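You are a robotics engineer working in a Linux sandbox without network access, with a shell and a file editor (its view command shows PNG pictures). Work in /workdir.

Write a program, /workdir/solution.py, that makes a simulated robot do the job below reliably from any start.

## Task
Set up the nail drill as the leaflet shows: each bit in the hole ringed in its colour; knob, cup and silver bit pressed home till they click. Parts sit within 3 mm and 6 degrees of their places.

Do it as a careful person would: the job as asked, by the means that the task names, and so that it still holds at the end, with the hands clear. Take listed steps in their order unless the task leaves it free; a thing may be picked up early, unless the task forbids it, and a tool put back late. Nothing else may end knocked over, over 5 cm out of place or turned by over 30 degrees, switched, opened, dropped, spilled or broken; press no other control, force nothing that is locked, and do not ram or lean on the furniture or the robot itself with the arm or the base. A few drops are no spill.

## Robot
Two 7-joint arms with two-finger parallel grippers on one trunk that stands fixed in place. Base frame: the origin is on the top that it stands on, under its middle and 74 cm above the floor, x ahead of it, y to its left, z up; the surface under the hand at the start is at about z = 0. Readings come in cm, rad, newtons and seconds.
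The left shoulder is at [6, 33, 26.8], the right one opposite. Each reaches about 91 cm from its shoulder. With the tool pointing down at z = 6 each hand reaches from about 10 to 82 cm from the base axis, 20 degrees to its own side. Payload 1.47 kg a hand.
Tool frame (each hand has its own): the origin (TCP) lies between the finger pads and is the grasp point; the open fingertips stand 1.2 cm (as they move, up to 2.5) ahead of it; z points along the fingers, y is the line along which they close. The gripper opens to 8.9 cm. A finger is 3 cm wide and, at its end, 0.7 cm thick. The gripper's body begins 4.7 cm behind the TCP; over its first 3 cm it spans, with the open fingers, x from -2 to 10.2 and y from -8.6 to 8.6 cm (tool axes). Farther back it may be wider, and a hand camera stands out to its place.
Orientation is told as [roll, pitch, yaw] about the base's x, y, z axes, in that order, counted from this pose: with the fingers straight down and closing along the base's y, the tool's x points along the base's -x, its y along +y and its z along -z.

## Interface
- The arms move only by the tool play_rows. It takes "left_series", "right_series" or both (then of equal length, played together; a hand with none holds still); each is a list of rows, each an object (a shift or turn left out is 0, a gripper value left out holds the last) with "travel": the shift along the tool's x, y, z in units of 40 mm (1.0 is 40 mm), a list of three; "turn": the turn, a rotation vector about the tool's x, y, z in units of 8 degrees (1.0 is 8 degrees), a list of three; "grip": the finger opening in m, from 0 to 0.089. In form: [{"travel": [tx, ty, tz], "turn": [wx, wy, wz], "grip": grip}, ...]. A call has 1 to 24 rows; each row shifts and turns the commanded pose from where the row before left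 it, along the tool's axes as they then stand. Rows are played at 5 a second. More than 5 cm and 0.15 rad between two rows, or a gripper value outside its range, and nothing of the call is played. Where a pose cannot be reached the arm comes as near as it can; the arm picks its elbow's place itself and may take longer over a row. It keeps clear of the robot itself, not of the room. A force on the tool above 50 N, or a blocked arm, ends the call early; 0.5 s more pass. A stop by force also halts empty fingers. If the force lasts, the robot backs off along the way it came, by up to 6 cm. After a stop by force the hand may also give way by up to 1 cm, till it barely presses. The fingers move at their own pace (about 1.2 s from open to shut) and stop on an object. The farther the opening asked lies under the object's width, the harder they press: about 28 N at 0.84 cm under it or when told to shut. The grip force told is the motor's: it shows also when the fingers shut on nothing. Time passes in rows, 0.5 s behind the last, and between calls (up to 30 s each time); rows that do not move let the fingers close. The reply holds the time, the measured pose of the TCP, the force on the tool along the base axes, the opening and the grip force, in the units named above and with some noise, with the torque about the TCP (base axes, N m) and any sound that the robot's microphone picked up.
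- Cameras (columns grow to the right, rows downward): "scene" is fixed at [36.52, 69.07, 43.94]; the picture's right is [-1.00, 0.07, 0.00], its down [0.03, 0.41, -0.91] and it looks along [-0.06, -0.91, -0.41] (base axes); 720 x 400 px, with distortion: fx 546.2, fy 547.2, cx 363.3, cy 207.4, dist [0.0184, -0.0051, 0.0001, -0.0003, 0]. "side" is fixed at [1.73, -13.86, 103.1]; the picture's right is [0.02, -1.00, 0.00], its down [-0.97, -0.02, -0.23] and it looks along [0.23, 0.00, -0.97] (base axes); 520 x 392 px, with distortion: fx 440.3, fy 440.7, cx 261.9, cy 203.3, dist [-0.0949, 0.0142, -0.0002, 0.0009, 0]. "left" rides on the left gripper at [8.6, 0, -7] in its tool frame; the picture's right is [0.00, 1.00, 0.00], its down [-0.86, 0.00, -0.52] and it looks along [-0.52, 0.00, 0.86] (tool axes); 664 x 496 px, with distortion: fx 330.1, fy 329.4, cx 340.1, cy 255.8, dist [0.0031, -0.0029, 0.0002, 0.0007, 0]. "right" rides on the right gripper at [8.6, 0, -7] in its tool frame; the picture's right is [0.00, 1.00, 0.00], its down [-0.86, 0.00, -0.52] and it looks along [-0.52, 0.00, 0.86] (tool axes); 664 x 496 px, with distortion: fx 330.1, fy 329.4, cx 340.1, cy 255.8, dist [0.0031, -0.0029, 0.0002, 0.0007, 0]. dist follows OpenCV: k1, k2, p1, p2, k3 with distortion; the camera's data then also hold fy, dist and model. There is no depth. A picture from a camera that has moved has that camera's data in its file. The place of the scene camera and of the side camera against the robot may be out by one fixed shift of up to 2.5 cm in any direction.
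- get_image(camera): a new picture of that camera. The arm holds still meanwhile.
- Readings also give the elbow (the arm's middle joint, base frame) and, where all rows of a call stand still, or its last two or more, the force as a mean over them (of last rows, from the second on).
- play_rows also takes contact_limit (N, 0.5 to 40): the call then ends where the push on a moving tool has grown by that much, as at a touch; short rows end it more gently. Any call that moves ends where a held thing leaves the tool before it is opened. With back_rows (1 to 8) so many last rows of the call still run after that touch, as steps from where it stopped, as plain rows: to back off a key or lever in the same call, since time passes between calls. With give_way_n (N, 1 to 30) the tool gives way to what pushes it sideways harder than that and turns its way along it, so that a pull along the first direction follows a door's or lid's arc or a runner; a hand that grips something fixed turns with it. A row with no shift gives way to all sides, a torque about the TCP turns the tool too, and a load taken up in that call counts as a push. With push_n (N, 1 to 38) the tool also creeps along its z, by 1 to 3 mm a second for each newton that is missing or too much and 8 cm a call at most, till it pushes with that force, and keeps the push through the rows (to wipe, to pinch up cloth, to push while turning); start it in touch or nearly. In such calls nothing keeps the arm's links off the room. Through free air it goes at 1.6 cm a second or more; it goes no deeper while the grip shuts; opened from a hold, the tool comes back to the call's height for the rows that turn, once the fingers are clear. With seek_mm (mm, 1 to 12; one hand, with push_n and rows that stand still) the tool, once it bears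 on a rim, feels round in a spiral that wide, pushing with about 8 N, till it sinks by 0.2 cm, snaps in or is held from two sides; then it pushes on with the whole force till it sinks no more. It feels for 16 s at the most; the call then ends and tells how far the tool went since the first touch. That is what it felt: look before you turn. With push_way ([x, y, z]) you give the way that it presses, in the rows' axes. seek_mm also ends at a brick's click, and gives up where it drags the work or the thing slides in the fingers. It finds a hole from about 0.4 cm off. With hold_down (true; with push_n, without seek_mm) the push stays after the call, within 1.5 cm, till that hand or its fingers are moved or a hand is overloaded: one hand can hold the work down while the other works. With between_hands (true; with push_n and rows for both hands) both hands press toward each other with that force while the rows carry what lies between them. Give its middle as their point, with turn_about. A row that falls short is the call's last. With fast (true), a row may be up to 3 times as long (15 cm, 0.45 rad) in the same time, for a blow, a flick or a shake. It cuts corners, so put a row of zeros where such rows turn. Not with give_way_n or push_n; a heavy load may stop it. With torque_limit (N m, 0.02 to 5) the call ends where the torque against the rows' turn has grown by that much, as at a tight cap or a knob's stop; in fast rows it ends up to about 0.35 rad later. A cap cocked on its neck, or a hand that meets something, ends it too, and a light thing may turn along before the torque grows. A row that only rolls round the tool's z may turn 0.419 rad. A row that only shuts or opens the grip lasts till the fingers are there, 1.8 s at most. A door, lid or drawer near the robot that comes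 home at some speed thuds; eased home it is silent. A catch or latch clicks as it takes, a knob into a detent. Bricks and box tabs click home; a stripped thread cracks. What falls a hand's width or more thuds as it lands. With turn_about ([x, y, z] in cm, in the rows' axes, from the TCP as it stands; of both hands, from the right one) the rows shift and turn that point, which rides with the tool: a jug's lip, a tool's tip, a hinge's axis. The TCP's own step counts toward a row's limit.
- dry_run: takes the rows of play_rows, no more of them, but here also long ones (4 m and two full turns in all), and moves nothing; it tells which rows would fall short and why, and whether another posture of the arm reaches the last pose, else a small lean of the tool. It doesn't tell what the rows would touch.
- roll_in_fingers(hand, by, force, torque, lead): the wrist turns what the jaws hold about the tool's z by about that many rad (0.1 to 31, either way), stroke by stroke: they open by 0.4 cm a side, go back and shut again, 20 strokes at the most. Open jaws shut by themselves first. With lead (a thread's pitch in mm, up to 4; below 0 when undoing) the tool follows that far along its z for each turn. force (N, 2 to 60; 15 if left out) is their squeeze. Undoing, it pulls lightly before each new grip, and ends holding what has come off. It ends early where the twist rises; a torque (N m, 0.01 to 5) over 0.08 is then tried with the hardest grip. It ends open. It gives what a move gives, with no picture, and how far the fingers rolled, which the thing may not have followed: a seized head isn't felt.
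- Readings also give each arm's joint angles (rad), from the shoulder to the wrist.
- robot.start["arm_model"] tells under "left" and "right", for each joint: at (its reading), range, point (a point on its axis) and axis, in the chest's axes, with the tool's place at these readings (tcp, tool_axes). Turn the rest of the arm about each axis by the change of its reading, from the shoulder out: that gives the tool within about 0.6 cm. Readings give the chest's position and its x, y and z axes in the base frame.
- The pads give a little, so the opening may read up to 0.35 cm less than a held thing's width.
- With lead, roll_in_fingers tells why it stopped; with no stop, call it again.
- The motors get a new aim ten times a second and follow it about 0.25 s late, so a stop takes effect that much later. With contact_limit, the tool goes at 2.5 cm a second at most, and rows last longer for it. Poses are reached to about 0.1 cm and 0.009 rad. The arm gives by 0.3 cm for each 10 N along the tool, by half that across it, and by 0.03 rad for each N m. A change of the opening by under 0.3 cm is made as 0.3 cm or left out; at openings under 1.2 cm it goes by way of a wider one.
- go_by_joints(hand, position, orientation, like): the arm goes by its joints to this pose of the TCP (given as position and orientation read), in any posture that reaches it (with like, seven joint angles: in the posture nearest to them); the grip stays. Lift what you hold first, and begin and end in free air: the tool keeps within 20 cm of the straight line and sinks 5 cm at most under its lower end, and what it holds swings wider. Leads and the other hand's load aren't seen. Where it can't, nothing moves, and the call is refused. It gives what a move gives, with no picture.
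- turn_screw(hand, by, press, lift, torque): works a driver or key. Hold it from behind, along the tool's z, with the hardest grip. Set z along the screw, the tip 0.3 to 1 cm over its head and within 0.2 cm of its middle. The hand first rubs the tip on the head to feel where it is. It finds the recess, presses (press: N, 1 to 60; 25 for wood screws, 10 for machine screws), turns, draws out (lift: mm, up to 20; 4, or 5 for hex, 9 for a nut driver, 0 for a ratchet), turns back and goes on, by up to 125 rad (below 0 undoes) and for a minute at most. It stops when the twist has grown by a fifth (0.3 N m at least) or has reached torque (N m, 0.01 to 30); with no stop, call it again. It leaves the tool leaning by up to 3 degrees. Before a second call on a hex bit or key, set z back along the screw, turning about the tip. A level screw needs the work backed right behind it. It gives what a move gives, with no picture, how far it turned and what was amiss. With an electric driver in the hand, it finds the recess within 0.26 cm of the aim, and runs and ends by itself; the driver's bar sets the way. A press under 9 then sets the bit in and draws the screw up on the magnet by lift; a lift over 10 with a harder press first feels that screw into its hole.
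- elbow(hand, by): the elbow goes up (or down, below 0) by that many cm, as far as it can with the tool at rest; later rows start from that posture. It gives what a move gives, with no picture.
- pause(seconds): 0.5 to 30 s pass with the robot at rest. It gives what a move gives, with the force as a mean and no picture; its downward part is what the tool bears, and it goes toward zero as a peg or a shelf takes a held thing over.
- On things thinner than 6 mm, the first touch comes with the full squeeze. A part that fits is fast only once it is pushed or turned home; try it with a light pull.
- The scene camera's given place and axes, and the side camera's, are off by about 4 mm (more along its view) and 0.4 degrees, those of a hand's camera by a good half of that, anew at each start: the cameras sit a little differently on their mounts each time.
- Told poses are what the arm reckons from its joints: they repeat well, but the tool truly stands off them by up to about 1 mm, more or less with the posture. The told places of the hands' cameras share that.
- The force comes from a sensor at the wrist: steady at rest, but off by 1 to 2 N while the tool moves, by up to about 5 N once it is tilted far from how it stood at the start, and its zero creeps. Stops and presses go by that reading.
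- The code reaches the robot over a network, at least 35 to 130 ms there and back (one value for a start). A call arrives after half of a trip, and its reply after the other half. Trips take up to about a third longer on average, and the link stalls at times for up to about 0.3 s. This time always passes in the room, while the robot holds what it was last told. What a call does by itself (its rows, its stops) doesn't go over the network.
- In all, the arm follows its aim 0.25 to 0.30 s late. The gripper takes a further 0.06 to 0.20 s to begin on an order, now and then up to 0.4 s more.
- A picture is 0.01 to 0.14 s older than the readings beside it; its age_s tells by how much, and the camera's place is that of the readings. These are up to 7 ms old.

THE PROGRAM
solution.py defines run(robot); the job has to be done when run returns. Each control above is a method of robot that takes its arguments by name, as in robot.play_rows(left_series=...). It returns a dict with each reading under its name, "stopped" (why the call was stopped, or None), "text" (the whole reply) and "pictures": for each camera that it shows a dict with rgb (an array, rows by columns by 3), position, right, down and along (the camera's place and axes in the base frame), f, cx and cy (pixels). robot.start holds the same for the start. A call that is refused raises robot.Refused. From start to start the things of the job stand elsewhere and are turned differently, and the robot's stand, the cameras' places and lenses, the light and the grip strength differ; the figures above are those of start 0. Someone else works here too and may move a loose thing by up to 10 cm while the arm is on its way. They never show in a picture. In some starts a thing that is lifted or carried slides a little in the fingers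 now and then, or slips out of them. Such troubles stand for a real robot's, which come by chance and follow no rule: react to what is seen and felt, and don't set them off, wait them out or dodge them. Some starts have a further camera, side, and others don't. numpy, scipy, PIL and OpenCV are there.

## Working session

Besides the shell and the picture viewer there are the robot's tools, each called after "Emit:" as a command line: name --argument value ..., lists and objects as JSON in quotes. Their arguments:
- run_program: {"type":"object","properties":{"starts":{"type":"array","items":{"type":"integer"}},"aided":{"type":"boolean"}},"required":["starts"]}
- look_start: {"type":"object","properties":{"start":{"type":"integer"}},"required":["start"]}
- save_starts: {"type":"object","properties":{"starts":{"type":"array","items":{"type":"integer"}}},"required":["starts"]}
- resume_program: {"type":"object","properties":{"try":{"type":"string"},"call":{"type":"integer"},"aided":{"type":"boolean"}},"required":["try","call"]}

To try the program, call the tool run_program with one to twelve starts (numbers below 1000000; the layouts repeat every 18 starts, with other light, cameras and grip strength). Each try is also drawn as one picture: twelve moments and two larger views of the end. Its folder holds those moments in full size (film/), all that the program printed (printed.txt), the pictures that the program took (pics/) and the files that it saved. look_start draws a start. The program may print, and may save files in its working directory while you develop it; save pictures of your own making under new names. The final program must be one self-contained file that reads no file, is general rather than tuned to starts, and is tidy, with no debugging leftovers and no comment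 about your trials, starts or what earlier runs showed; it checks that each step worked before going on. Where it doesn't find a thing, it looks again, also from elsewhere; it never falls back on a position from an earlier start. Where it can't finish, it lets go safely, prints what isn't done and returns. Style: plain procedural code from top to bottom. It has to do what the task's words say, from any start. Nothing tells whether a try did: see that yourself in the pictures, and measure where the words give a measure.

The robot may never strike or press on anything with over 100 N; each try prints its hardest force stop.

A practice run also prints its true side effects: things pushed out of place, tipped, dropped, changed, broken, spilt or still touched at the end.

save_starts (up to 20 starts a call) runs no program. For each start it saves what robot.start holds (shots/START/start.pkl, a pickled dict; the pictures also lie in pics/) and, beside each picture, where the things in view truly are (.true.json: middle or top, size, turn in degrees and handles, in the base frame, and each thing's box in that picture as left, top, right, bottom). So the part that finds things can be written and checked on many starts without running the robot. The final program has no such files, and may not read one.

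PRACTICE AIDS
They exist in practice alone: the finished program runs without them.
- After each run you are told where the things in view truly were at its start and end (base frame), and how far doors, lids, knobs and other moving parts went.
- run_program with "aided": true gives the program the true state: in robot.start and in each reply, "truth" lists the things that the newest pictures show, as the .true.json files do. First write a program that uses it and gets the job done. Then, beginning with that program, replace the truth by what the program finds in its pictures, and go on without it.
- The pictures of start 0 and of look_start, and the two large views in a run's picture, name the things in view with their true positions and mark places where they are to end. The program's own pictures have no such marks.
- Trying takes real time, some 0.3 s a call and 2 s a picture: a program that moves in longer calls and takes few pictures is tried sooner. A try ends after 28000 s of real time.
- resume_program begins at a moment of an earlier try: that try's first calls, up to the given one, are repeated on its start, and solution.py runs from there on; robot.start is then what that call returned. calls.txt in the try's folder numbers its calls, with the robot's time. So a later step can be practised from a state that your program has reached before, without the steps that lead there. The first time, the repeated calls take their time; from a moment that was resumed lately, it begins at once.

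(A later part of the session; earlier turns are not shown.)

```bash
cd /workdir && cat dev/p5_fit.py dev/p6_find.py
```

```text
# ---------------------------------------------------------------- measuring by edges

SIDES = np.array([X, Y, Z, (X + Y) / 2 ** 0.5, (X - Y) / 2 ** 0.5])


def blocked(points, eye, slabs, grow=0.0):
    """Which slabs stand between each point and the eye."""
    slabs = np.array(slabs, np.float32).reshape(-1, 16)
    planes = (SIDES @ slabs[:, :12].reshape(-1, 3, 4)).astype(np.float32)
    corner = (slabs[:, 12] + slabs[:, 13] - 2 * slabs[:, 15]) / 2 ** 0.5 + slabs[:, 15]
    half = np.c_[slabs[:, 12:15], corner, corner] + np.float32(grow)
    points = np.asarray(points, np.float32)
    enter, leave = np.zeros((len(points), len(slabs)), np.float32), np.ones((len(points), len(slabs)), np.float32)
    for i in range(len(SIDES)):
        here = points @ planes[:, i, :3].T + planes[:, i, 3]
        rate = 1 / (eye.astype(np.float32) @ planes[:, i, :3].T + planes[:, i, 3] - here + np.float32(1e-6))
        middle, span = -here * rate, half[:, i] * np.abs(rate)
        enter, leave = np.maximum(enter, middle - span), np.minimum(leave, middle + span)
    return enter < leave


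def slabs_of(name, pose):
    return [slab(pose @ place, size, rounding) for place, size, rounding in model(name)["bulk"]]


def sample(image, pixels):
    """An image's values at pixels; zero outside it."""
    flat = pixels.reshape(-1, 2).astype(np.float32)
    grid = np.concatenate([flat, np.zeros((-len(flat) % 256 + 256, 2), np.float32)]).reshape(-1, 256, 2)
    values = cv2.remap(image, grid, None, cv2.INTER_LINEAR)
    return values.reshape(grid.size // 2, -1)[:len(flat)].reshape(pixels.shape[:-1] + image.shape[2:])


def self_hidden(name, points, owners, eye):
    """Which points on the pieces of a thing its other pieces hide; all in the thing's own frame."""
    own = blocked(points, eye, model(name)["slabs"], -0.02)
    own[np.arange(len(points)), owners] = False
    return own.any(1)


def hidden(view, points, others):
    eye = view["camera"][:3, 3]
    return blocked(points + 0.1 * unit(eye - points), eye, list(others) + view["other hand"], 0.03).any(1)


def contours(view, name, pose, others=()):
    """Points on the edges of a thing that a view shows, and their steps along the edge."""
    shape = model(name)
    eye = apply(inv(pose), view["camera"][:3, 3])
    one, two = (np.sum((eye - shape["edge"]) * shape[side], 1) > 0 for side in ("one", "two"))
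    shown = np.flatnonzero((one != two) | (one & shape["sharp"]))
    shown = shown[~self_hidden(name, shape["edge"][shown], shape["edge owner"][shown], eye)]
    points = apply(pose, shape["edge"][shown])
    shown = shown[~hidden(view, points, others) & (sample(view["free"], project(view, points)) > 0.99)]
    return shape["edge"][shown], shape["along"][shown]


def edge_offsets(view, points, steps, span):
    """How far off its point the nearest clear edge runs, across the expected one; in pixels."""
    pixels = project(view, points)
    along = project(view, points + steps / 2) - project(view, points - steps / 2)
    length = np.linalg.norm(along, axis=1) + 1e-9
    along /= length[:, None]
    across = along[:, ::-1] * (1, -1)
    offsets = np.arange(-span - 1.5, span + 1.6, 0.5)
    line = pixels[:, None] + offsets[:, None] * across[:, None]
    values = sum(sample(view["smooth"], line + k * np.clip(length / 3, 0.7, 3)[:, None, None] * along[:, None])
                 for k in (-1, 0, 1)) / 3
    slope = np.linalg.norm(values[:, 2:] - values[:, :-2], axis=2)
    offsets = offsets[1:-1]
    peak = (slope[:, 1:-1] >= slope[:, 2:]) & (slope[:, 1:-1] > slope[:, :-2])
    liking = peak * np.minimum(slope[:, 1:-1], 9) ** 0.7 * np.exp(-0.5 * (offsets[1:-1] / (0.8 * span)) ** 2)
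    best, row = liking.argmax(1) + 1, np.arange(len(points))
    before, top, after = slope[row, best - 1], slope[row, best], slope[row, best + 1]
    offset = offsets[best] + 0.25 * np.clip((before - after) / np.minimum(before - 2 * top + after, -1e-6), -1, 1)
    clear = np.clip((top - 1.0) / 4, 0, 1) * peak.any(1)
    return pixels, across, offset, clear, np.minimum(length, 8)


def align(sights, slack, axes, others=(), spans=(5, 3, 2, 2)):
    """The one motion that lays the edges of things on those in the pictures.

    Each sight is a view, a name and a pose; slack tells how far they may shift along and turn about the axes.
    Also gives the share of the edges that the pictures bear out, and their length in pixels.
    """
    slack, change, motion = np.array(slack, float), np.zeros(6), np.eye(4)
    nudges = [axes @ frame(*np.split(1e-3 * one, 2)) @ inv(axes) for one in np.eye(6)]
    for span in spans:
        rows, misses, weights, borne, total = [np.zeros((0, 6))], [], [], 0, 0
        for view, name, pose in sights:
            pose = motion @ pose
            local, steps = contours(view, name, pose, others)
            if len(local):
                points = apply(pose, local)
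                pixels, across, offset, clear, length = edge_offsets(view, points, steps @ pose[:3, :3].T, span)
                rows.append(np.column_stack([np.sum((project(view, apply(nudge, points)) - pixels) * across, 1) * 1e3
                                             for nudge in nudges]) * slack)
                misses += list(offset)
                weights += list(clear * length / 2)
                borne += np.sum(length * clear * (np.abs(offset) < 1.3))
                total += length.sum()
        rows, misses, step = np.vstack(rows), np.array(misses), np.zeros(6)
        for scale in (span / 2, span / 3, span / 4):
            weight = np.array(weights) / (1 + ((misses - rows @ step) / scale) ** 2)
            step = np.linalg.solve(rows.T @ (rows * weight[:, None]) + np.eye(6), rows.T @ (weight * misses) - change)
        change += step
        motion = axes @ frame(*np.split(change * slack, 2)) @ inv(axes)
    return motion, borne / max(total, 1), total


def fit(views, name, pose, slack, axes=None, **options):
    """A thing's pose bettered by its edges; the slack counts about its middle and along the base's axes."""
    axes = frame(apply(pose, model(name)["middle"])) if axes is None else axes
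    motion, borne, total = align([(view, name, pose) for view in views], slack, axes, **options)
    return motion @ pose, borne, total


# ---------------------------------------------------------------- finding by colour

# Each colour against the table's, as logarithms: brightness, red over green, blue over green; then their spreads.
COLOURS = {
    "white": (0.65, -0.43, 0.44, 0.22, 0.07, 0.08), "shade": (0.25, -0.33, 0.37, 0.35, 0.11, 0.11),
    "dark": (-0.65, -0.4, 0.48, 0.33, 0.17, 0.12), "hole": (-1.0, -0.35, 0.45, 0.5, 0.25, 0.25),
    "grey": (-0.1, -0.44, 0.5, 0.3, 0.08, 0.07), "clear": (0.15, -0.36, 0.46, 0.16, 0.08, 0.06),
    "steel": (0.2, -0.35, 0.4, 0.35, 0.11, 0.12), "rose": (0.2, -0.13, 0.41, 0.35, 0.08, 0.08),
    "wood": (0.22, -0.25, 0.13, 0.25, 0.05, 0.07), "brass": (0.0, -0.22, -0.42, 0.3, 0.08, 0.17),
    "blue": (-0.1, -0.78, 1.0, 0.35, 0.2, 0.17), "green": (-0.3, -1.15, 0.02, 0.35, 0.25, 0.12),
    "red": (-0.25, 0.55, 0.37, 0.35, 0.17, 0.13), "purple": (-0.1, -0.05, 1.05, 0.35, 0.12, 0.2),
    "yellow": (0.2, -0.3, -0.6, 0.3, 0.08, 0.22), "pink": (0.15, 0.04, 0.57, 0.35, 0.11, 0.1),
    "orange": (-0.1, 0.15, -0.16, 0.33, 0.06, 0.08), "knurl": (-1.0, -0.15, 0.3, 0.35, 0.2, 0.2),
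    "slate": (-0.3, -0.46, 0.51, 0.33, 0.08, 0.07), "magenta": (-0.05, 0.22, 0.64, 0.33, 0.13, 0.1),
    "print": (0.45, -0.4, 0.38, 0.4, 0.07, 0.08)}
RINGS = ["green", "yellow", "pink", "blue", "white", "red"]


def shades(view):
    """The picture as brightness and two tints, counted from the table's colour."""
    if "shades" not in view:
        logs = np.log(cv2.GaussianBlur(view["rgb"].astype(np.float32), (0, 0), 0.7) + 3)
        few = logs[::4, ::4].reshape(-1, 3)
        red, blue = few[:, 0] - few[:, 1], few[:, 1] - few[:, 2]
        table = few[(red > 0.25) & (red < 0.8) & (blue > 0.3) & (blue < 0.9) & (few[:, 0] > 3.8)]
        if len(table) > 0.04 * len(few):
            depth = table[:, 0] - table[:, 2]
            low, high = np.percentile(depth, (40, 90))
            W["table colour"][view["hand"]] = np.median(table[(depth >= low) & (depth <= high)], 0)
        logs -= W["table colour"].get(view["hand"], np.log(np.float32([126, 80, 46])))
        view["shades"] = np.dstack([logs.mean(2), logs[..., 0] - logs[..., 1], logs[..., 2] - logs[..., 1]])
    return view["shades"]


def likeness(view, colour):
    """How much each pixel looks like a colour, from 0 to 1."""
    if colour not in view:
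        bright, red, blue = np.moveaxis(shades(view), 2, 0)
        if colour == "table":
            sheen = np.clip((blue - red) / 0.62, 0, 1)
            off = ((red + 0.28 * sheen) / 0.04) ** 2 + ((blue - 0.34 * sheen) / 0.05) ** 2
            off += ((bright - 0.4 * sheen) / np.where(bright < 0, np.float32(0.45), np.float32(0.2))) ** 2
            view["off table"] = off + 5 * sheen ** 2
            view[colour] = 1 / (1 + (off / 16) ** 2)
        elif colour == "ring":
            view[colour] = np.max([likeness(view, one) for one in RINGS], 0)
        else:
            likeness(view, "table")
            mean, spread = np.split(np.float32(COLOURS[colour]), 2)
            bright = np.clip(mean[0], bright, bright + view.get("shadow", 0))
            off = sum(((plane - m) / s) ** 2 for plane, m, s in zip((bright, red, blue), mean, spread))
            view[colour] = 1 / (1 + (off / 8) ** 2) / (1 + np.exp(np.clip((off - view["off table"]) / 3, -20, 20)))
    return view[colour]


def cover(view, slabs, balls=None, grow=0.0):
    """The pixels in which slabs or balls show."""
    height, width = view["free"].shape
    pixels = np.dstack(np.meshgrid(np.arange(1.5, width, 4), np.arange(1.5, height, 4))).reshape(-1, 2)
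    eye, points = view["camera"][:3, 3], on_level(view, pixels, -0.5)
    hit = blocked(points, eye, slabs, grow).any(1)
    if balls is not None:
        towards = unit(points - eye) @ (balls[0] - eye).T
        hit |= ((towards > 0) & (np.sum((balls[0] - eye) ** 2, 1) - towards ** 2 < balls[1] ** 2)).any(1)
    return cv2.resize(hit.reshape(height // 4, -1).astype(np.float32), (width, height)) > 0.25


def open_pixels(view, skip=()):
    """The pixels in which neither the robot nor a known thing shows."""
    if "covers" not in view:
        balls = [arm_balls(hand, link_poses(hand, view["q"][hand]))[0] for hand in (view["hand"], other_hand(view["hand"]))]
        arms = cover(view, TRUNK, (np.vstack([balls[0][:17], balls[1]]), np.r_[ARM_BALLS[:17, 4], ARM_BALLS[:, 4]] + 0.5), 0.2)
        view["no arm"] = view["free"] * ~arms
        view["covers"] = {None: (None, cover(view, view["other hand"], grow=0.4))}
    taken = view["covers"][None][1]
    for name, pose in W["at"].items():
        if name not in skip:
            if view["covers"].get(name, (None,))[0] is not pose:
                view["covers"][name] = pose, cover(view, slabs_of(name, pose), grow=0.05)
            taken = taken | view["covers"][name][1]
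    return view["no arm"] * ~taken


def probes(name):
    """A few points of a thing's faces and edges, spread evenly over each colour."""
    shape = model(name)
    if "probes" not in shape:
        dice, faces = np.random.default_rng(0), []
        colours = [colour for colour in sorted(set(shape["colour"])) if colour in COLOURS or colour == "ring"]
        share = np.array([shape["area"][shape["colour"] == colour].sum() for colour in colours]) ** 0.6
        for colour, count in zip(colours, (150 * share / share.sum() + 1).astype(int)):
            running = np.cumsum(shape["area"] * (shape["colour"] == colour))
            faces += list(np.searchsorted(running, (np.arange(count) + dice.random(count)) / count * running[-1]))
        bend = np.linalg.norm(shape["one"] - shape["two"], axis=1)
        running = np.cumsum(np.linalg.norm(shape["along"], axis=1) * bend * shape["outer"])
        edges = np.searchsorted(running, (np.arange(110) + dice.random(110)) / 110 * running[-1])
        shape["probes"] = np.array(faces), edges
    return shape["probes"]


def agreement(view, name, poses, usable, others=None):
    """How well a thing at each pose explains the colours in and around it, and how much of it is in sight.

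    A thing that stands among others is hidden by their slabs; else all that is not usable counts as hidden.
    """
    shape, (faces, edges) = model(name), probes(name)
    eye = apply(inv(poses), view["camera"][None, :3, 3])
    facing = np.clip(np.sum(unit(eye - shape["centre"][faces]) * shape["normal"][faces], 2), 0, 0.8) ** 1.5
    pixels = project(view, apply(poses, shape["centre"][faces]))
    shown = [True, True]
    for i, (points, owners) in enumerate(((shape["centre"][faces], shape["face owner"][faces]),
                                          (shape["edge"][edges], shape["edge owner"][edges]))):
        if len(poses) == 1 or name in RACKED:
            shown[i] = ~self_hidden(name, np.tile(points, (len(poses), 1)), np.tile(owners, len(poses)),
                                    np.repeat(eye[:, 0], len(points), 0)).reshape(len(poses), -1)
    facing *= shown[0]
    if others is None:
        weight = facing * sample(usable, pixels)
    else:
        weight = facing * sample(view["no arm"], pixels) * ~hidden(view, apply(poses[0], shape["centre"][faces]), others)
    inside = np.zeros(facing.shape)
    for colour in set(shape["colour"][faces]):
        these = shape["colour"][faces] == colour
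        inside[:, these] = np.maximum(sample(likeness(view, colour), pixels[:, these]), 0.45 * (colour == "steel"))
    sight = unit(eye - shape["edge"][edges])
    one, two = (np.sum(sight * shape[side][edges], 2, keepdims=True) for side in ("one", "two"))
    outward = shape["one"][edges] * np.abs(two) + shape["two"][edges] * np.abs(one) + 1e-6
    outward = unit(outward - sight * np.sum(outward * sight, 2, keepdims=True))
    gap = 0.04 * shape["reach"] ** 0.5 + 2.5 * np.linalg.norm(eye, axis=2, keepdims=True) / view["focal"][0]
    pixels = project(view, apply(poses, shape["edge"][edges] + gap * outward))
    rim = ((one * two)[..., 0] < 0.02) * shown[1] * sample(usable, pixels)
    outside = 0.6 * (1 - sample(likeness(view, KEYS[kind(name)]), pixels)) + 0.4 * sample(likeness(view, "table"), pixels)
    inside = np.sum(weight * inside, 1) / (weight.sum(1) + 0.03 * facing.sum(1) + 1e-9)
    outside = (np.sum(rim * outside, 1) + 1.7) / (rim.sum(1) + 2)
    return inside * outside ** 1.5, weight.sum(1) / (facing.sum(1) + 1e-9)


def resting_poses(name):
    """The ways in which a thing can lie on a level top."""
    shape, poses = model(name), []
    for tilt, lift in RESTS[kind(name)]:
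        pose = frame(turn=X * np.radians(tilt))
        middle, lowest = apply(pose, shape["middle"]), apply(pose, shape["edge"])[:, 2].min()
        poses.append(shifted(pose, (-middle[0], -middle[1], lift - lowest)))
    return poses


def spin(poses, centres, angles):
    """Poses turned about upright axes through the centres."""
    turn = np.tile(np.eye(4), (len(angles), 1, 1))
    turn[:, :3, :3] = rot(angles[:, None] * Z)
    return shifted(turn @ shifted(poses, -centres), centres)


def best_pose_at(view, name, rest, seed, usable):
    """A random search for the pose that best explains the picture around a pixel of the thing's key colour."""
    shape, dice = model(name), W["dice"]
    faces = probes(name)[0]
    keyed = apply(rest, shape["centre"][faces[shape["colour"][faces] == KEYS[kind(name)]]])
    count = int(np.clip(60 * shape["reach"], 100, 700))
    anchors = keyed[dice.integers(len(keyed), size=count)]
    places = on_level(view, np.tile(seed, (count, 1)), anchors[:, 2])
    poses = shifted(spin(np.tile(rest, (count, 1, 1)), anchors, dice.uniform(0, 2 * np.pi, count)), places - anchors)
    shift, turn = 0.25 * shape["reach"] ** 0.7, 0.25
    for count in range(7):
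        if count in (3, 5) and name in RACKED:
            head = np.tile(apply(poses[0], keyed.mean(0)), (90, 1))
            poses = np.concatenate([poses, spin(np.tile(poses[0], (90, 1, 1)), head, np.arange(90) * np.pi / 45)])
        score, seen = agreement(view, name, poses, usable)
        best = np.argsort(-score * np.minimum(seen + 0.4, 1))[:12]
        poses = poses[np.r_[best, best[dice.integers(1 + dice.integers(12, size=120))]]]
        noise = dice.normal(0, 1, (len(poses), 3)) * (np.arange(len(poses)) >= 12)[:, None]
        poses = shifted(spin(poses, apply(poses, [shape["middle"]])[:, 0], noise[:, 2] * turn), noise * (shift, shift, 0))
        shift, turn = 0.65 * shift, 0.65 * turn
    return poses[0], score[best[0]]


def scale_at(view, point):
    """Pixels to the centimetre at a point."""
    return view["focal"][0] / max(3.0, (point - view["camera"][:3, 3]) @ view["camera"][:3, 2])


def middle_of(name, pose):
    return apply(pose, model(name)["middle"])


def judge(views, name, pose, skip, among=False):
    """How well a pose agrees with the colours of each picture, and how well each shows it."""
    scores, weights, middle = np.zeros(len(views)), np.zeros(len(views)), middle_of(name, pose)
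    others = occluders(skip) if among else None
    for i, view in enumerate(views):
        scale = scale_at(view, middle)
        if np.all(np.abs(project(view, middle) - view["centre"]) < view["centre"] + 0.5 * scale * model(name)["reach"]):
            score, seen = agreement(view, name, pose[None], open_pixels(view, skip), others)
            scores[i], weights[i] = score[0], seen[0] ** 2 * (scale / 8) ** 3
    return scores, weights


def weigh(views, name, pose, skip, among=False, slack=ON_TOP, axes=None):
    """A pose bettered by its edges, and a score for how well it explains the pictures."""
    weights = judge(views, name, pose, skip, among)[1]
    best = [views[i] for i in np.argsort(-weights)[:3] if weights[i] > 0.2 * weights.max()]
    span = int(np.clip(0.5 * scale_at(best[0], pose[:3, 3]), 5, 12)) if best else 5
    pose, borne, _ = fit(best, name, pose, slack, axes, others=occluders(skip), spans=(span, 4, 3, 2))
    scores, weights = judge(views, name, pose, skip, among)
    return scores @ weights / (weights.sum() + 0.1) * (0.2 + 0.8 * borne), pose


def reversed_pose(name, pose):
    """The thing in the same place with its ends swapped."""
    return spin(pose[None], middle_of(name, pose)[None], np.array([np.pi]))[0]


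def on_table(view, pose, name, usable):
    """Whether the picture shows table all round a thing."""
    angles = np.arange(40) * 2.4
    spread = np.linspace(1.0, 4.0, 40) + model(name)["reach"]
    ring = middle_of(name, pose) * (1, 1, 0) + spread[:, None] * np.c_[np.cos(angles), np.sin(angles), 0 * angles]
    weight = sample(usable, project(view, ring))
    return weight @ sample(likeness(view, "table"), project(view, ring)) > 0.2 * weight.sum()


def guesses_on_top(view, name, skip, near, radius, top=None):
    """Poses of a thing that rests on the table or on the top of another, one for each patch of its key colour."""
    level = W["at"][top][2, 3] + TOPS[top] if top else 0.0
    shape, usable = model(name), open_pixels(view, skip + (("base", top) if top else ()))
    ground = on_level(view, np.dstack(np.meshgrid(*[np.arange(0.0, n, 2) for n in usable.shape[::-1]])), level + 1)
    size = np.ptp(shape["centre"][shape["colour"] == KEYS[kind(name)]], axis=0).min().clip(0.8, 6)
    scale = scale_at(view, ground[len(ground) // 3, ground.shape[1] // 2])
    keyed = np.maximum(likeness(view, KEYS[kind(name)]), likeness(view, "knurl") if name == "knob" and name in W["last seen"] else 0)
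    strength = cv2.GaussianBlur((keyed * usable)[::2, ::2], (0, 0), 0.1 * size * scale)
    strength *= (np.linalg.norm(ground[..., :2] - near[:2], axis=2) < radius + shape["reach"]) & within_reach(ground)
    strength *= strength > 0.25
    strength *= 0.1 + cv2.blur(likeness(view, "table")[::2, ::2], (int(scale * (1 + shape["reach"])) | 1,) * 2)
    if top:
        strength *= gaps(ground, slabs_of(top, W["at"][top])[:1]) < 1.1
    for _ in range(6):
        row, column = np.unravel_index(strength.argmax(), strength.shape)
        if not strength[row, column]:
            return
        strength *= np.linalg.norm(ground - ground[row, column], axis=2) > 0.5 + 0.7 * shape["reach"]
        for rest in resting_poses(name)[:None if name in W["last seen"] else 1]:
            pose, score = best_pose_at(view, name, shifted(rest, Z * level), 2.0 * np.array([column, row]), usable)
            if score > 0.15 if top else score > 0.25 and on_table(view, pose, name, usable):
                yield pose
                if name in ("base", "block") or is_lying(pose) and name not in RACKED:
                    yield reversed_pose(name, pose)


def search_rack(views, name, slots=RACK_SLOTS, least=0.28):
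    """The pose of a part that stands in one of the rack's slots; None if it is not seen there."""
    found = [(least, None)]
    for x in slots:
        mouth = W["at"]["rack"] @ frame((x, 0, RACK_TOP))
        pose = shifted(mouth, -Z * RACK_DEPTH)
        taken = any(np.linalg.norm(one[:2, 3] - mouth[:2, 3]) < 1 for other, one in W["at"].items() if other != name)
        if not taken and judge(views, name, pose, (name,), True)[0].max() > least / 2:
            found.append(weigh(views, name, pose, (name,), True, IN_HOLE, mouth))
    W["found"] = found  #DEV
    log("  rack", name, np.round([one[0] for one in found[1:]], 2))  #DEV
    return max(found, key=lambda one: one[0])[1]


def search(views, name, fresh=1, near=np.zeros(3), radius=np.inf, least=0.33, loyalty=1.08):
    """The pose of a thing that is looked for in the newest pictures and judged in all; None if it is not seen."""
    skip = (name,) + BENEATH.get(kind(name), ())
    found = [(least + 0.05 * (name == "silver bit" and name not in W["at"]), None)]
    if name in W["at"]:
        pose = W["at"][name]
        score, pose = weigh(views, name, pose, skip, lowest_point(name, pose) > 1.5)
        found.append((loyalty * score, pose))
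        if name == "block" or is_lying(pose) and name not in RACKED:
            found.append(weigh(views, name, reversed_pose(name, pose), skip, lowest_point(name, pose) > 1.5))
    lost = W["last seen"].get(name)
    tops = [top for top in TOPS if lost is not None and lost[2] > 4 and top in W["at"] and top != name
            and gaps(lost * (1, 1, 0), slabs_of("base", W["at"]["base"])) < 12]
    for view in views[-fresh:]:
        for top in [None] + tops:
            for pose in guesses_on_top(view, name, skip, near, radius, top):
                if all(one != name or np.linalg.norm(spot - middle_of(name, pose)) > 2.5 for one, spot in W["mistaken"]):
                    score, pose = weigh(views, name, pose, skip, bool(top))
                    found.append((score - 0.08 * bool(top), pose))
    W["found"] = found  #DEV
    return max(found, key=lambda one: one[0])[1]


def within_reach(points):
    """Whether points lie within the arms' reach and on this side of the wall."""
    near = np.linalg.norm(np.abs(points[..., :2]) - (6, 33), axis=-1) < 95
    return near & (gaps(points, W["walls"]) > -2) if "leaflet" in W["at"] else near
```

```bash
cd /workdir && cat dev/p7_survey.py dev/p8_work.py
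```

```text
# ---------------------------------------------------------------- the survey

GROUND = np.stack(np.meshgrid(np.arange(-12, 100, 2.0), np.arange(-86, 87, 2.0), [0.5]), -1)[:, :, 0]
LOOSE = ["rack", "block", "handpiece", "hood", "cup", "knob", "purple sleeve 1", "purple sleeve 2",
         "orange sleeve 1", "orange sleeve 2"]


def calibrate(hand, views):
    """Finds how a hand's camera truly sits from where the fingers show at several openings."""
    free = np.ones_like(views[0]["free"])
    free[410:] = 0
    tries = []
    for x in (-0.3, 0, 0.3):
        for y in (-0.2, 0, 0.2):
            camera = shifted(W["told mount"][hand], (x, y, 0))
            sights = [({**view, "camera": camera, "free": free, "other hand": []}, "finger", pose)
                      for view in views for pose in finger_poses(view["width"])]
            motion, borne, _ = align(sights, (0.25, 0.25, 0.3, 0.002, 0.002, 0.002), camera, spans=(8, 6, 4, 3, 2))
            tries.append((borne, inv(motion) @ camera))
    borne, mount = max(tries, key=lambda one: one[0])
    if borne > 0.5:
        W["mount"][hand] = mount
    log("calib", hand, round(borne, 2), (inv(W["told mount"][hand]) @ W["mount"][hand])[:3, 3])  #DEV


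def wall(side, distance):
    return slab(frame((distance + 20) * side, Z * np.arctan2(side[1], side[0])), (40, 400, 200))


def find_leaflet(views):
    """The leaflet stands behind the drill's base and faces the same way."""
    dice, base = W["dice"], W["at"]["base"]
    guess, spread = np.array([[0, 22, 0.0]]), np.array([10, 7, 0.15])
    for _ in range(7):
        tries = np.vstack([guess, guess[dice.integers(len(guess), size=300)] + dice.normal(0, spread, (300, 3))])
        poses = np.array([base @ frame((x, y, 0), Z * yaw) for x, y, yaw in tries])
        scores, seen = np.array([agreement(view, "leaflet", poses, open_pixels(view)) for view in views]).transpose(1, 0, 2)
        score = np.sum(scores * seen, 0) / (seen.sum(0) + 0.2)
        guess, spread = tries[np.argsort(-score)[:10]], 0.6 * spread
    pose, borne, total = fit(views, "leaflet", poses[score.argmax()], ON_TOP, others=occluders(), spans=(10, 6, 4, 3))
    log("leaflet", round(score.max(), 2), round(borne, 2), round(total), pp(pose))  #DEV
    return pose if score.max() > 0.4 and borne > 0.3 else None


def take_stock(views):
    """Notes which parts of the table the pictures show sharply; the wall stands at its edge behind the leaflet."""
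    for view in views:
        pixels = project(view, GROUND)
        shown = sample(open_pixels(view), pixels) > 0.99
        distance = np.linalg.norm(GROUND - view["camera"][:3, 3], axis=2)
        W["unseen"] *= np.where(shown, np.clip(distance / 70, 0, 1) ** 3, 1)
        W["table"] |= ndimage.binary_opening(shown & (sample(likeness(view, "table"), pixels) > 0.7), np.ones((3, 3)))
    back = max((X, Y, -Y), key=lambda side: side @ W["at"]["base"][:3, 1])
    edge = np.max(GROUND[W["table"]] @ back, initial=0)
    W["walls"] = [wall(back, max(edge, apply(W["at"]["leaflet"], (0, 15, 0)) @ back))]


def place_at(name, pose):
    """Notes where a thing stands; what sits in or on it goes along."""
    if name in W["at"]:
        for part, holder in W["in"].items():
            if holder == name and part in W["at"]:
                place_at(part, pose @ inv(W["at"][name]) @ W["at"][part])
    W["at"][name] = pose


def found_at(name, pose, holder=None):
    """Notes where a thing was seen, and what bears it."""
    place_at(name, spun_like(name, pose, W["at"].get(name, pose)))
    W["in"].pop(name, None)
    if holder:
        W["in"][name] = holder
    if name == "handpiece" and 1.5 < pose[2, 3] < 2.5:
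        W["at"]["rest"] = frame(apply(pose, Z * 4.6) * (1, 1, 0), Z * np.arctan2(pose[1, 2], pose[0, 2]))


def identify(names, fresh):
    """Looks for the things that are not yet known in the newest pictures."""
    for name in names:
        pose = None if name in W["at"] else search(W["views"], name, fresh)
        if pose is not None:
            log("found", name, round(max(one[0] for one in W["found"]), 2), pp(pose))  #DEV
            found_at(name, pose)


def look_over(hand, eyes, target, extra=0.0):
    """Takes a picture of the target from the handiest of several places; tells whether one was in reach."""
    tools = np.concatenate([viewpoints(hand, eye, target) for eye in eyes])
    if not stand_at(hand, tools, np.repeat(extra + np.zeros(len(eyes)), 12)):
        return False
    W["views"] = W["views"][-7:] + [look(hand)]
    return True


def find_station():
    """Finds the drill's base and the leaflet from high up, where nothing on the table can be in the way."""
    W["walls"] = [slab(frame((60, 0, 0)), (80, 300, 28)), wall(X, 70)]
    W["walls"] += [wall(SIDE[hand] * Y, 47) for hand in HANDS if SIDE[hand] * W["tool"][hand][1, 3] < 37]
    for hand in HANDS:
        move(hand, (shifted(W["tool"][hand], Z * max(1, 40 - W["tool"][hand][2, 3])), 4))
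        views = [look(hand)]
        for width in (5, 2):
            set_width(hand, width)
            views.append(look(hand))
        set_width(hand, OPEN)
        calibrate(hand, views)
    order = sorted(HANDS, key=lambda hand: SIDE[hand] * W["tool"][hand][1, 3])
    for count, (eye, target) in enumerate((((33, 20, 48), (33, 16, 0)), ((40, 16, 48), (52, 14, 0)),
                                           ((36, 30, 46), (42, 38, 0)), ((26, 14, 46), (26, 4, 0)))):
        for hand in order:
            look_over(hand, [np.multiply(eye, (1, SIDE[hand], 1))], np.multiply(target, (1, SIDE[hand], 1)))
        if count and W["views"]:
            W["at"].clear()
            identify(["base"], len(W["views"]))
            leaflet = find_leaflet(W["views"]) if W["at"] else None
            if leaflet is not None:
                W["at"]["leaflet"] = leaflet
                return take_stock(W["views"])
    raise Trouble("the drill's base and the leaflet were not found")


def hunt(names, near, spread):
    """Looks at the parts of the table that have not been seen sharply, until the things are found."""
    for count in range(20):
        if count in (0, 5, 12) and "rack" in W["at"] and (set(names) & set(RACKED)) - set(W["at"]):
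            if count or gaps(near * (1, 1, 0), slabs_of("rack", W["at"]["rack"])) < 3:
                inspect_rack({0: 0.3, 5: -0.7, 12: 0.7}[count])
        missing = [name for name in names if name not in W["at"]]
        if not missing:
            return
        if count == 10:
            W["last seen"].update(dict.fromkeys(missing, near))
        slabs = obstacles()
        chance = W["unseen"] * (gaps(GROUND, slabs) > 0.5) * within_reach(GROUND) * np.where(W["table"], 1, 0.5)
        chance = chance / (1 + (np.linalg.norm(GROUND[..., :2] - near[:2], axis=2) / spread) ** 4)
        target = GROUND.reshape(-1, 3)[(ndimage.gaussian_filter(chance, 3) * chance ** 0.3).argmax()]
        patch = np.linalg.norm(GROUND - target, axis=2) < 12
        eyes = target + np.array([(x, y, z) for x in (-13, 0, 13) for y in (-13, 0, 13) for z in (27, 36)])
        gain = np.array([chance[patch] @ ~blocked(GROUND[patch], eye, slabs).any(1) for eye in eyes])
        log("hunt", missing, target)  #DEV
        for hand in sorted(HANDS, key=lambda hand: -SIDE[hand] * target[1]):
            if not W["held"].get(hand):
                park(other_hand(hand))
                if look_over(hand, eyes, target, 4 * (1 - gain / (gain.max() + 1e-12)) + 0.05 * eyes[:, 2]):
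                    take_stock(W["views"][-1:])
                    identify(missing, 1)
                    break
        W["unseen"][np.linalg.norm(GROUND - target, axis=2) < 7] *= 0.3


def park(hand):
    """Takes an idle hand up and out to its own side."""
    if len(W["park"]) == 2:
        if route(hand, W["park"][hand]) is None:
            travel(other_hand(hand), W["park"][other_hand(hand)])
        return travel(hand, W["park"][hand])
    spots = np.multiply([(22, 50, 38), (28, 42, 40), (30, 35, 42), (32, 28, 44)], (1, SIDE[hand], 1))
    tools = np.array([frame(spot, rot(Z * yaw) @ TOOL_DOWN) for spot in spots for yaw in np.arange(8) * np.pi / 4])
    if not stand_at(hand, tools, np.repeat(np.arange(len(spots)), 8)):
        raise Trouble(f"the {hand} arm cannot get out of the way")
    W["park"][hand] = W["q"][hand]


def look_closely(target, sides, distance):
    """A picture of a place from one of the given sides, by whichever hand gets there."""
    eyes = [target + distance * unit(side + Z * rise) for rise in (1.3, 2.5) for side in sides]
    for hand in sorted(HANDS, key=lambda hand: -SIDE[hand] * target[1]):
        if not W["held"].get(hand):
            park(other_hand(hand))
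            extra = [9 * blocked([target], eye, occluders(), -1).any() + 0.1 * eye[2] for eye in eyes]
            if look_over(hand, eyes, target, np.array(extra)):
                return True
    return False


def inspect_rack(slant=0.0):
    """Looks at the rack from both its sides and notes what stands in it."""
    views = []
    for side in (1, -1):
        rack = W["at"]["rack"]
        if look_closely(apply(rack, Z * 3), [side * rack[:3, 1] + slant * rack[:3, 0]], 24):
            views.append(W["views"][-1])
            pose = search(views, "rack", near=rack[:3, 3], radius=11)
            if pose is not None:
                found_at("rack", pose)
            take_stock(views[-1:])
    for name in RACKED:
        pose = None if name in W["at"] else search_rack(views or W["views"], name)
        if pose is not None:
            found_at(name, pose, "rack")


def survey():
    """Finds every part."""
    find_station()
    for hand in HANDS:
        park(hand)
    identify(LOOSE, len(W["views"]))
    hunt(["rack"], W["at"]["base"][:3, 3], 40)
    if "rack" in W["at"]:
        inspect_rack()
    identify(LOOSE, 2)
    identify(RACKED, len(W["views"]))
    hunt(LOOSE + RACKED, W["at"]["base"][:3, 3], 40)


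# ---------------------------------------------------------------- choosing a grip

# Where each part is held: the height on it, how far the fingertips reach past that, and its width there.
GRIPS = {"block": (1.7, 0.55, 5.0), "hood": (4.4, 1.2, 5.7), "knob": (1.05, 0.55, 2.76), "cup": (3.3, 1.0, 3.6),
         "handpiece": (6.3, 0.8, 2.4), "brush": (4.1, 0.8, 1.2), "purple sleeve": (1.45, 0.5, 1.3),
         "orange sleeve": (1.45, 0.5, 1.3), "green bit": (3.3, 0.6, 1.0), "yellow bit": (3.6, 0.75, 1.0),
         "pink bit": (3.05, 0.6, 0.9), "white bit": (3.25, 0.65, 0.8), "silver bit": (3.45, 0.7, 0.7),
         "red bit": (3.2, 0.6, 1.2), "blue bit": (3.15, 0.65, 1.1)}
PAD, GAPE, LET_GO = 3.1, 1.6, 0.7


def seat(holder, spot, mouth, depth, hole=True, click=False):
    """Where a part belongs: in a hole of its holder or over a peg, whose mouth is at the given height."""
    return dict(holder=holder, foot=frame((*spot, mouth - depth)), depth=depth, hole=hole, click=click)


def home(place):
    return W["at"][place["holder"]] @ place["foot"]


def spins(name, count=16):
    """The turns about its own axis that leave a part the same."""
    count = {"block": 1, "hood": 2}.get(name, count)
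    return np.array([frame(turn=Z * 2 * np.pi * i / count) for i in range(count)])


def spun_like(name, pose, like):
    """The same placing of a part, turned about its axis to be as near as can be to another."""
    turn = inv(pose) @ like
    angle = np.arctan2(turn[1, 0] - turn[0, 1], turn[0, 0] + turn[1, 1])
    step = {"base": 2 * np.pi, "block": 2 * np.pi, "hood": np.pi, "rack": np.pi}.get(name, 1e-6)
    return pose @ frame(turn=Z * step * np.round(angle / step))


def is_lying(pose):
    return abs(pose[2, 2]) < 0.7


def lowest_point(name, pose):
    return apply(pose, model(name)["edge"])[:, 2].min()


def ways_to_hold(name, pose):
    """Tool poses in a part's own frame, what each costs, and the poses of the part that they may be applied to."""
    height, deep, width = GRIPS[kind(name)]
    holds, costs = [], []

    def add(height, tilt, along, deep, flip, cost):
        slant = frame(Z * height, Y * (np.pi - tilt))
        holds.append(slant @ frame((-along, 0, deep - fingertip(width)), Z * flip))
        costs.append(cost)

    if pose[2, 2] > 0.7:
        for tilt in np.radians([0, -15, 15, -30, 30, -45]):
            for flip in (0, np.pi) if name == "block" else (0,):
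                add(height, tilt, 0, deep, flip, 4 * abs(tilt))
    if pose[2, 2] < -0.7:
        for tilt in np.radians([135, 225]):
            add(0.3 * height, tilt, 0, 0.5 * deep, 0, 1)
    if holds:
        return np.array(holds), np.array(costs), pose @ spins(name)
    pose = axis_frame(pose[:3, 3], pose[:3, 2])
    above = apply(pose, Z * height)[2] - lowest_point(name, pose) - (0.3 if width > 2 else 0.05)
    deep = min(deep, 0.65 * above)
    for lean in np.radians([-45, -30, -18, -8, 8, 16, 24, 32, 40, 48, 56]):
        sine = abs(np.sin(lean))
        inset = (above + 0.33 * (sine + np.cos(lean) - 1) - deep * np.cos(lean)) / sine
        along, tilt = np.sign(lean) * (min(inset, 2.2) - PAD / 2), np.arccos(pose[2, 2]) - lean
        for flip in (0, np.pi) if inset > 0.4 else ():
            add(height, tilt, along, deep, flip, 0.5 * (flip == 0))
            if lean < -0.2 and not name.endswith("bit"):
                add(height / 3, tilt, along, deep, flip, 2)
            if inset > 1.1 and width < 2:
                add(height, tilt, np.sign(lean) * (0.6 - PAD / 2), deep, flip, 1.5)
    return np.array(holds), np.array(costs), pose[None]


def best_paths(hand, paths, width, slabs, extra):
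    """The cost, the path and the first posture of the best path in each row."""
    cost = hand_costs(paths.reshape(-1, *paths.shape[2:]), width, slabs).reshape(paths.shape[:2]) + extra
    q, fits = np.zeros((*cost.shape, 7)), np.isfinite(cost)
    if fits.any():
        strain, q[fits] = postures(hand, paths[fits], slabs, W["park"][other_hand(hand)])
        cost[fits] += strain
    rows, best = np.arange(len(cost)), cost.argmin(1)
    return cost[rows, best], paths[rows, best], q[rows, best]


def pick_paths(poses, holds):
    """For each hold and each pose of a part: the tool above it, and at it. From a lying part's foot it comes aslant."""
    tools = poses[None] @ holds[:, None]
    rise = Z if poses[0, 2, 2] < 0.7 else poses[0, :3, 2]
    aslant = (holds[:, 2, 2] > 0.4)[:, None, None] & is_lying(poses[0])
    return np.stack([shifted(tools, 4.5 * np.where(aslant, -tools[..., :3, 2], rise)), tools], 2)


def short_by(name, holds, place):
    """How far short of its seat a part has to be let go, for the fingers to stay clear."""
    corners = [(x, 0, fingertip(GRIPS[kind(name)][2]) - 0.33) for x in (0.33 - PAD / 2, PAD / 2 - 0.33)]
    lowest = apply(holds, corners)[..., 2].min(1) - 0.33
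    return np.maximum(0, place["depth"] * place["hole"] + 0.25 - lowest)


def plan_placing(hand, name, holds, place):
    """For each hold, the best way down to the seat: cost, tool poses and first posture."""
    short = short_by(name, holds, place)
    heights = np.c_[0 * short + place["depth"] + (5.5 if name == "hood" else 4.5), short]
    paths = shifted(np.repeat((home(place) @ spins(name)[None] @ holds[:, None])[:, :, None], 2, 2),
                    heights[:, None, :, None] * home(place)[:3, 2])
    extra = np.where(short > place["depth"] - 0.45, np.inf, 2 * short)
    watcher = unit((W["arm"][other_hand(hand)]["point"][0] - home(place)[:3, 3])[:2])
    askew = 1 - np.abs(paths[:, :, 0, :2, 1] @ watcher)
    eyes, mouth = (paths[:, :, 1] @ W["mount"][hand])[..., :3, 3], apply(home(place), Z * (place["depth"] + 0.4))
    blind = blocked(eyes.reshape(-1, 3), mouth, occluders((name,))).any(1).reshape(askew.shape)
    return best_paths(hand, paths, GRIPS[kind(name)][2] + LET_GO, obstacles((name,)), extra[:, None] + askew + blind)


def plan_fetch(name, pose, place):
    """The hand, the hold and the opening with which a part can both be taken and be brought to its seat."""
    holds, costs, poses = ways_to_hold(name, pose)
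    ways, width, slabs, plans = pick_paths(poses, holds), GRIPS[kind(name)][2], obstacles((name,)), []
    shut = hand_gaps(ways[:, :, 1].reshape(-1, 4, 4), width, slabs)[1].reshape(ways.shape[:2])
    costs = costs[:, None] + np.where(shut > 0.03, 0, np.inf)
    for opening in (width + GAPE, width + GAPE / 2):
        for hand in HANDS:
            cost, paths, q = best_paths(hand, ways, opening, slabs, costs + 1.5 * (opening < width + GAPE))
            fits = np.isfinite(cost)
            if place and fits.any():
                cost[fits] += plan_placing(hand, name, holds[fits], place)[0]
            best = cost.argmin()
            plans.append(dict(cost=cost[best], hand=hand, hold=holds[best], path=paths[best], q=q[best], opening=opening))
        if min(plan["cost"] for plan in plans) < 5 or gaps(middle_of(name, pose), slabs) > 6:
            break
    return min(plans, key=lambda plan: plan["cost"])


def plan_aside(hand, name, place):
    """The way down to a bare spot of the table where the held part can be left and then be taken for its seat."""
    hold, slabs, dice = inv(W["held"][hand][1]), obstacles((name,)), W["dice"]
    room = gaps(GROUND, slabs) - model(name)["reach"]
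    bare = ndimage.binary_erosion(W["table"], iterations=2 + int(model(name)["reach"] / 2)) & (room > 4)
    liking = np.minimum(room, 14) - 0.3 * np.linalg.norm(GROUND - (35, 0, 0), axis=2) + dice.normal(0, 3, room.shape)
    spots = GROUND[bare][np.argsort(-liking[bare])[:8]] * (1, 1, 0)
    rests = {is_lying(rest): rest for rest in resting_poses(name)[::-1] if lowest_point(name, rest) < 0.1 and rest[2, 2] > -0.7}
    rest = min((rest @ roll for rest in rests.values() for roll in spins(name, 72)), key=lambda rest: (rest @ hold)[2, 2])
    rest = rest if (rest @ hold)[2, 2] < -0.45 else np.eye(4)
    poses = np.array([frame(spot, Z * yaw) @ rest for spot in spots for yaw in np.arange(8) * np.pi / 4])
    plans = []
    if len(poses):
        balls = hand_balls(GRIPS[kind(name)][2] + LET_GO)
        tools = shifted(poses @ hold, Z * np.clip(np.max(balls[:, 3] - apply(rest @ hold, balls[:, :3])[:, 2]), 0.15, 0.6))
        paths = np.stack([shifted(tools, 4.5 * Z), tools], 1)[:, None]
        cost, paths, q = best_paths(hand, paths, GRIPS[kind(name)][2] + LET_GO, slabs, 0)
        for i in np.argsort(cost + dice.random(len(cost)))[:min(12, np.isfinite(cost).sum())]:
            plans.append(dict(cost=cost[i] + plan_fetch(name, poses[i], place)["cost"], path=paths[i], q=q[i]))
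            if plans[-1]["cost"] < 4:
                break
    return min(plans, key=lambda plan: plan["cost"], default=dict(cost=np.inf))
```

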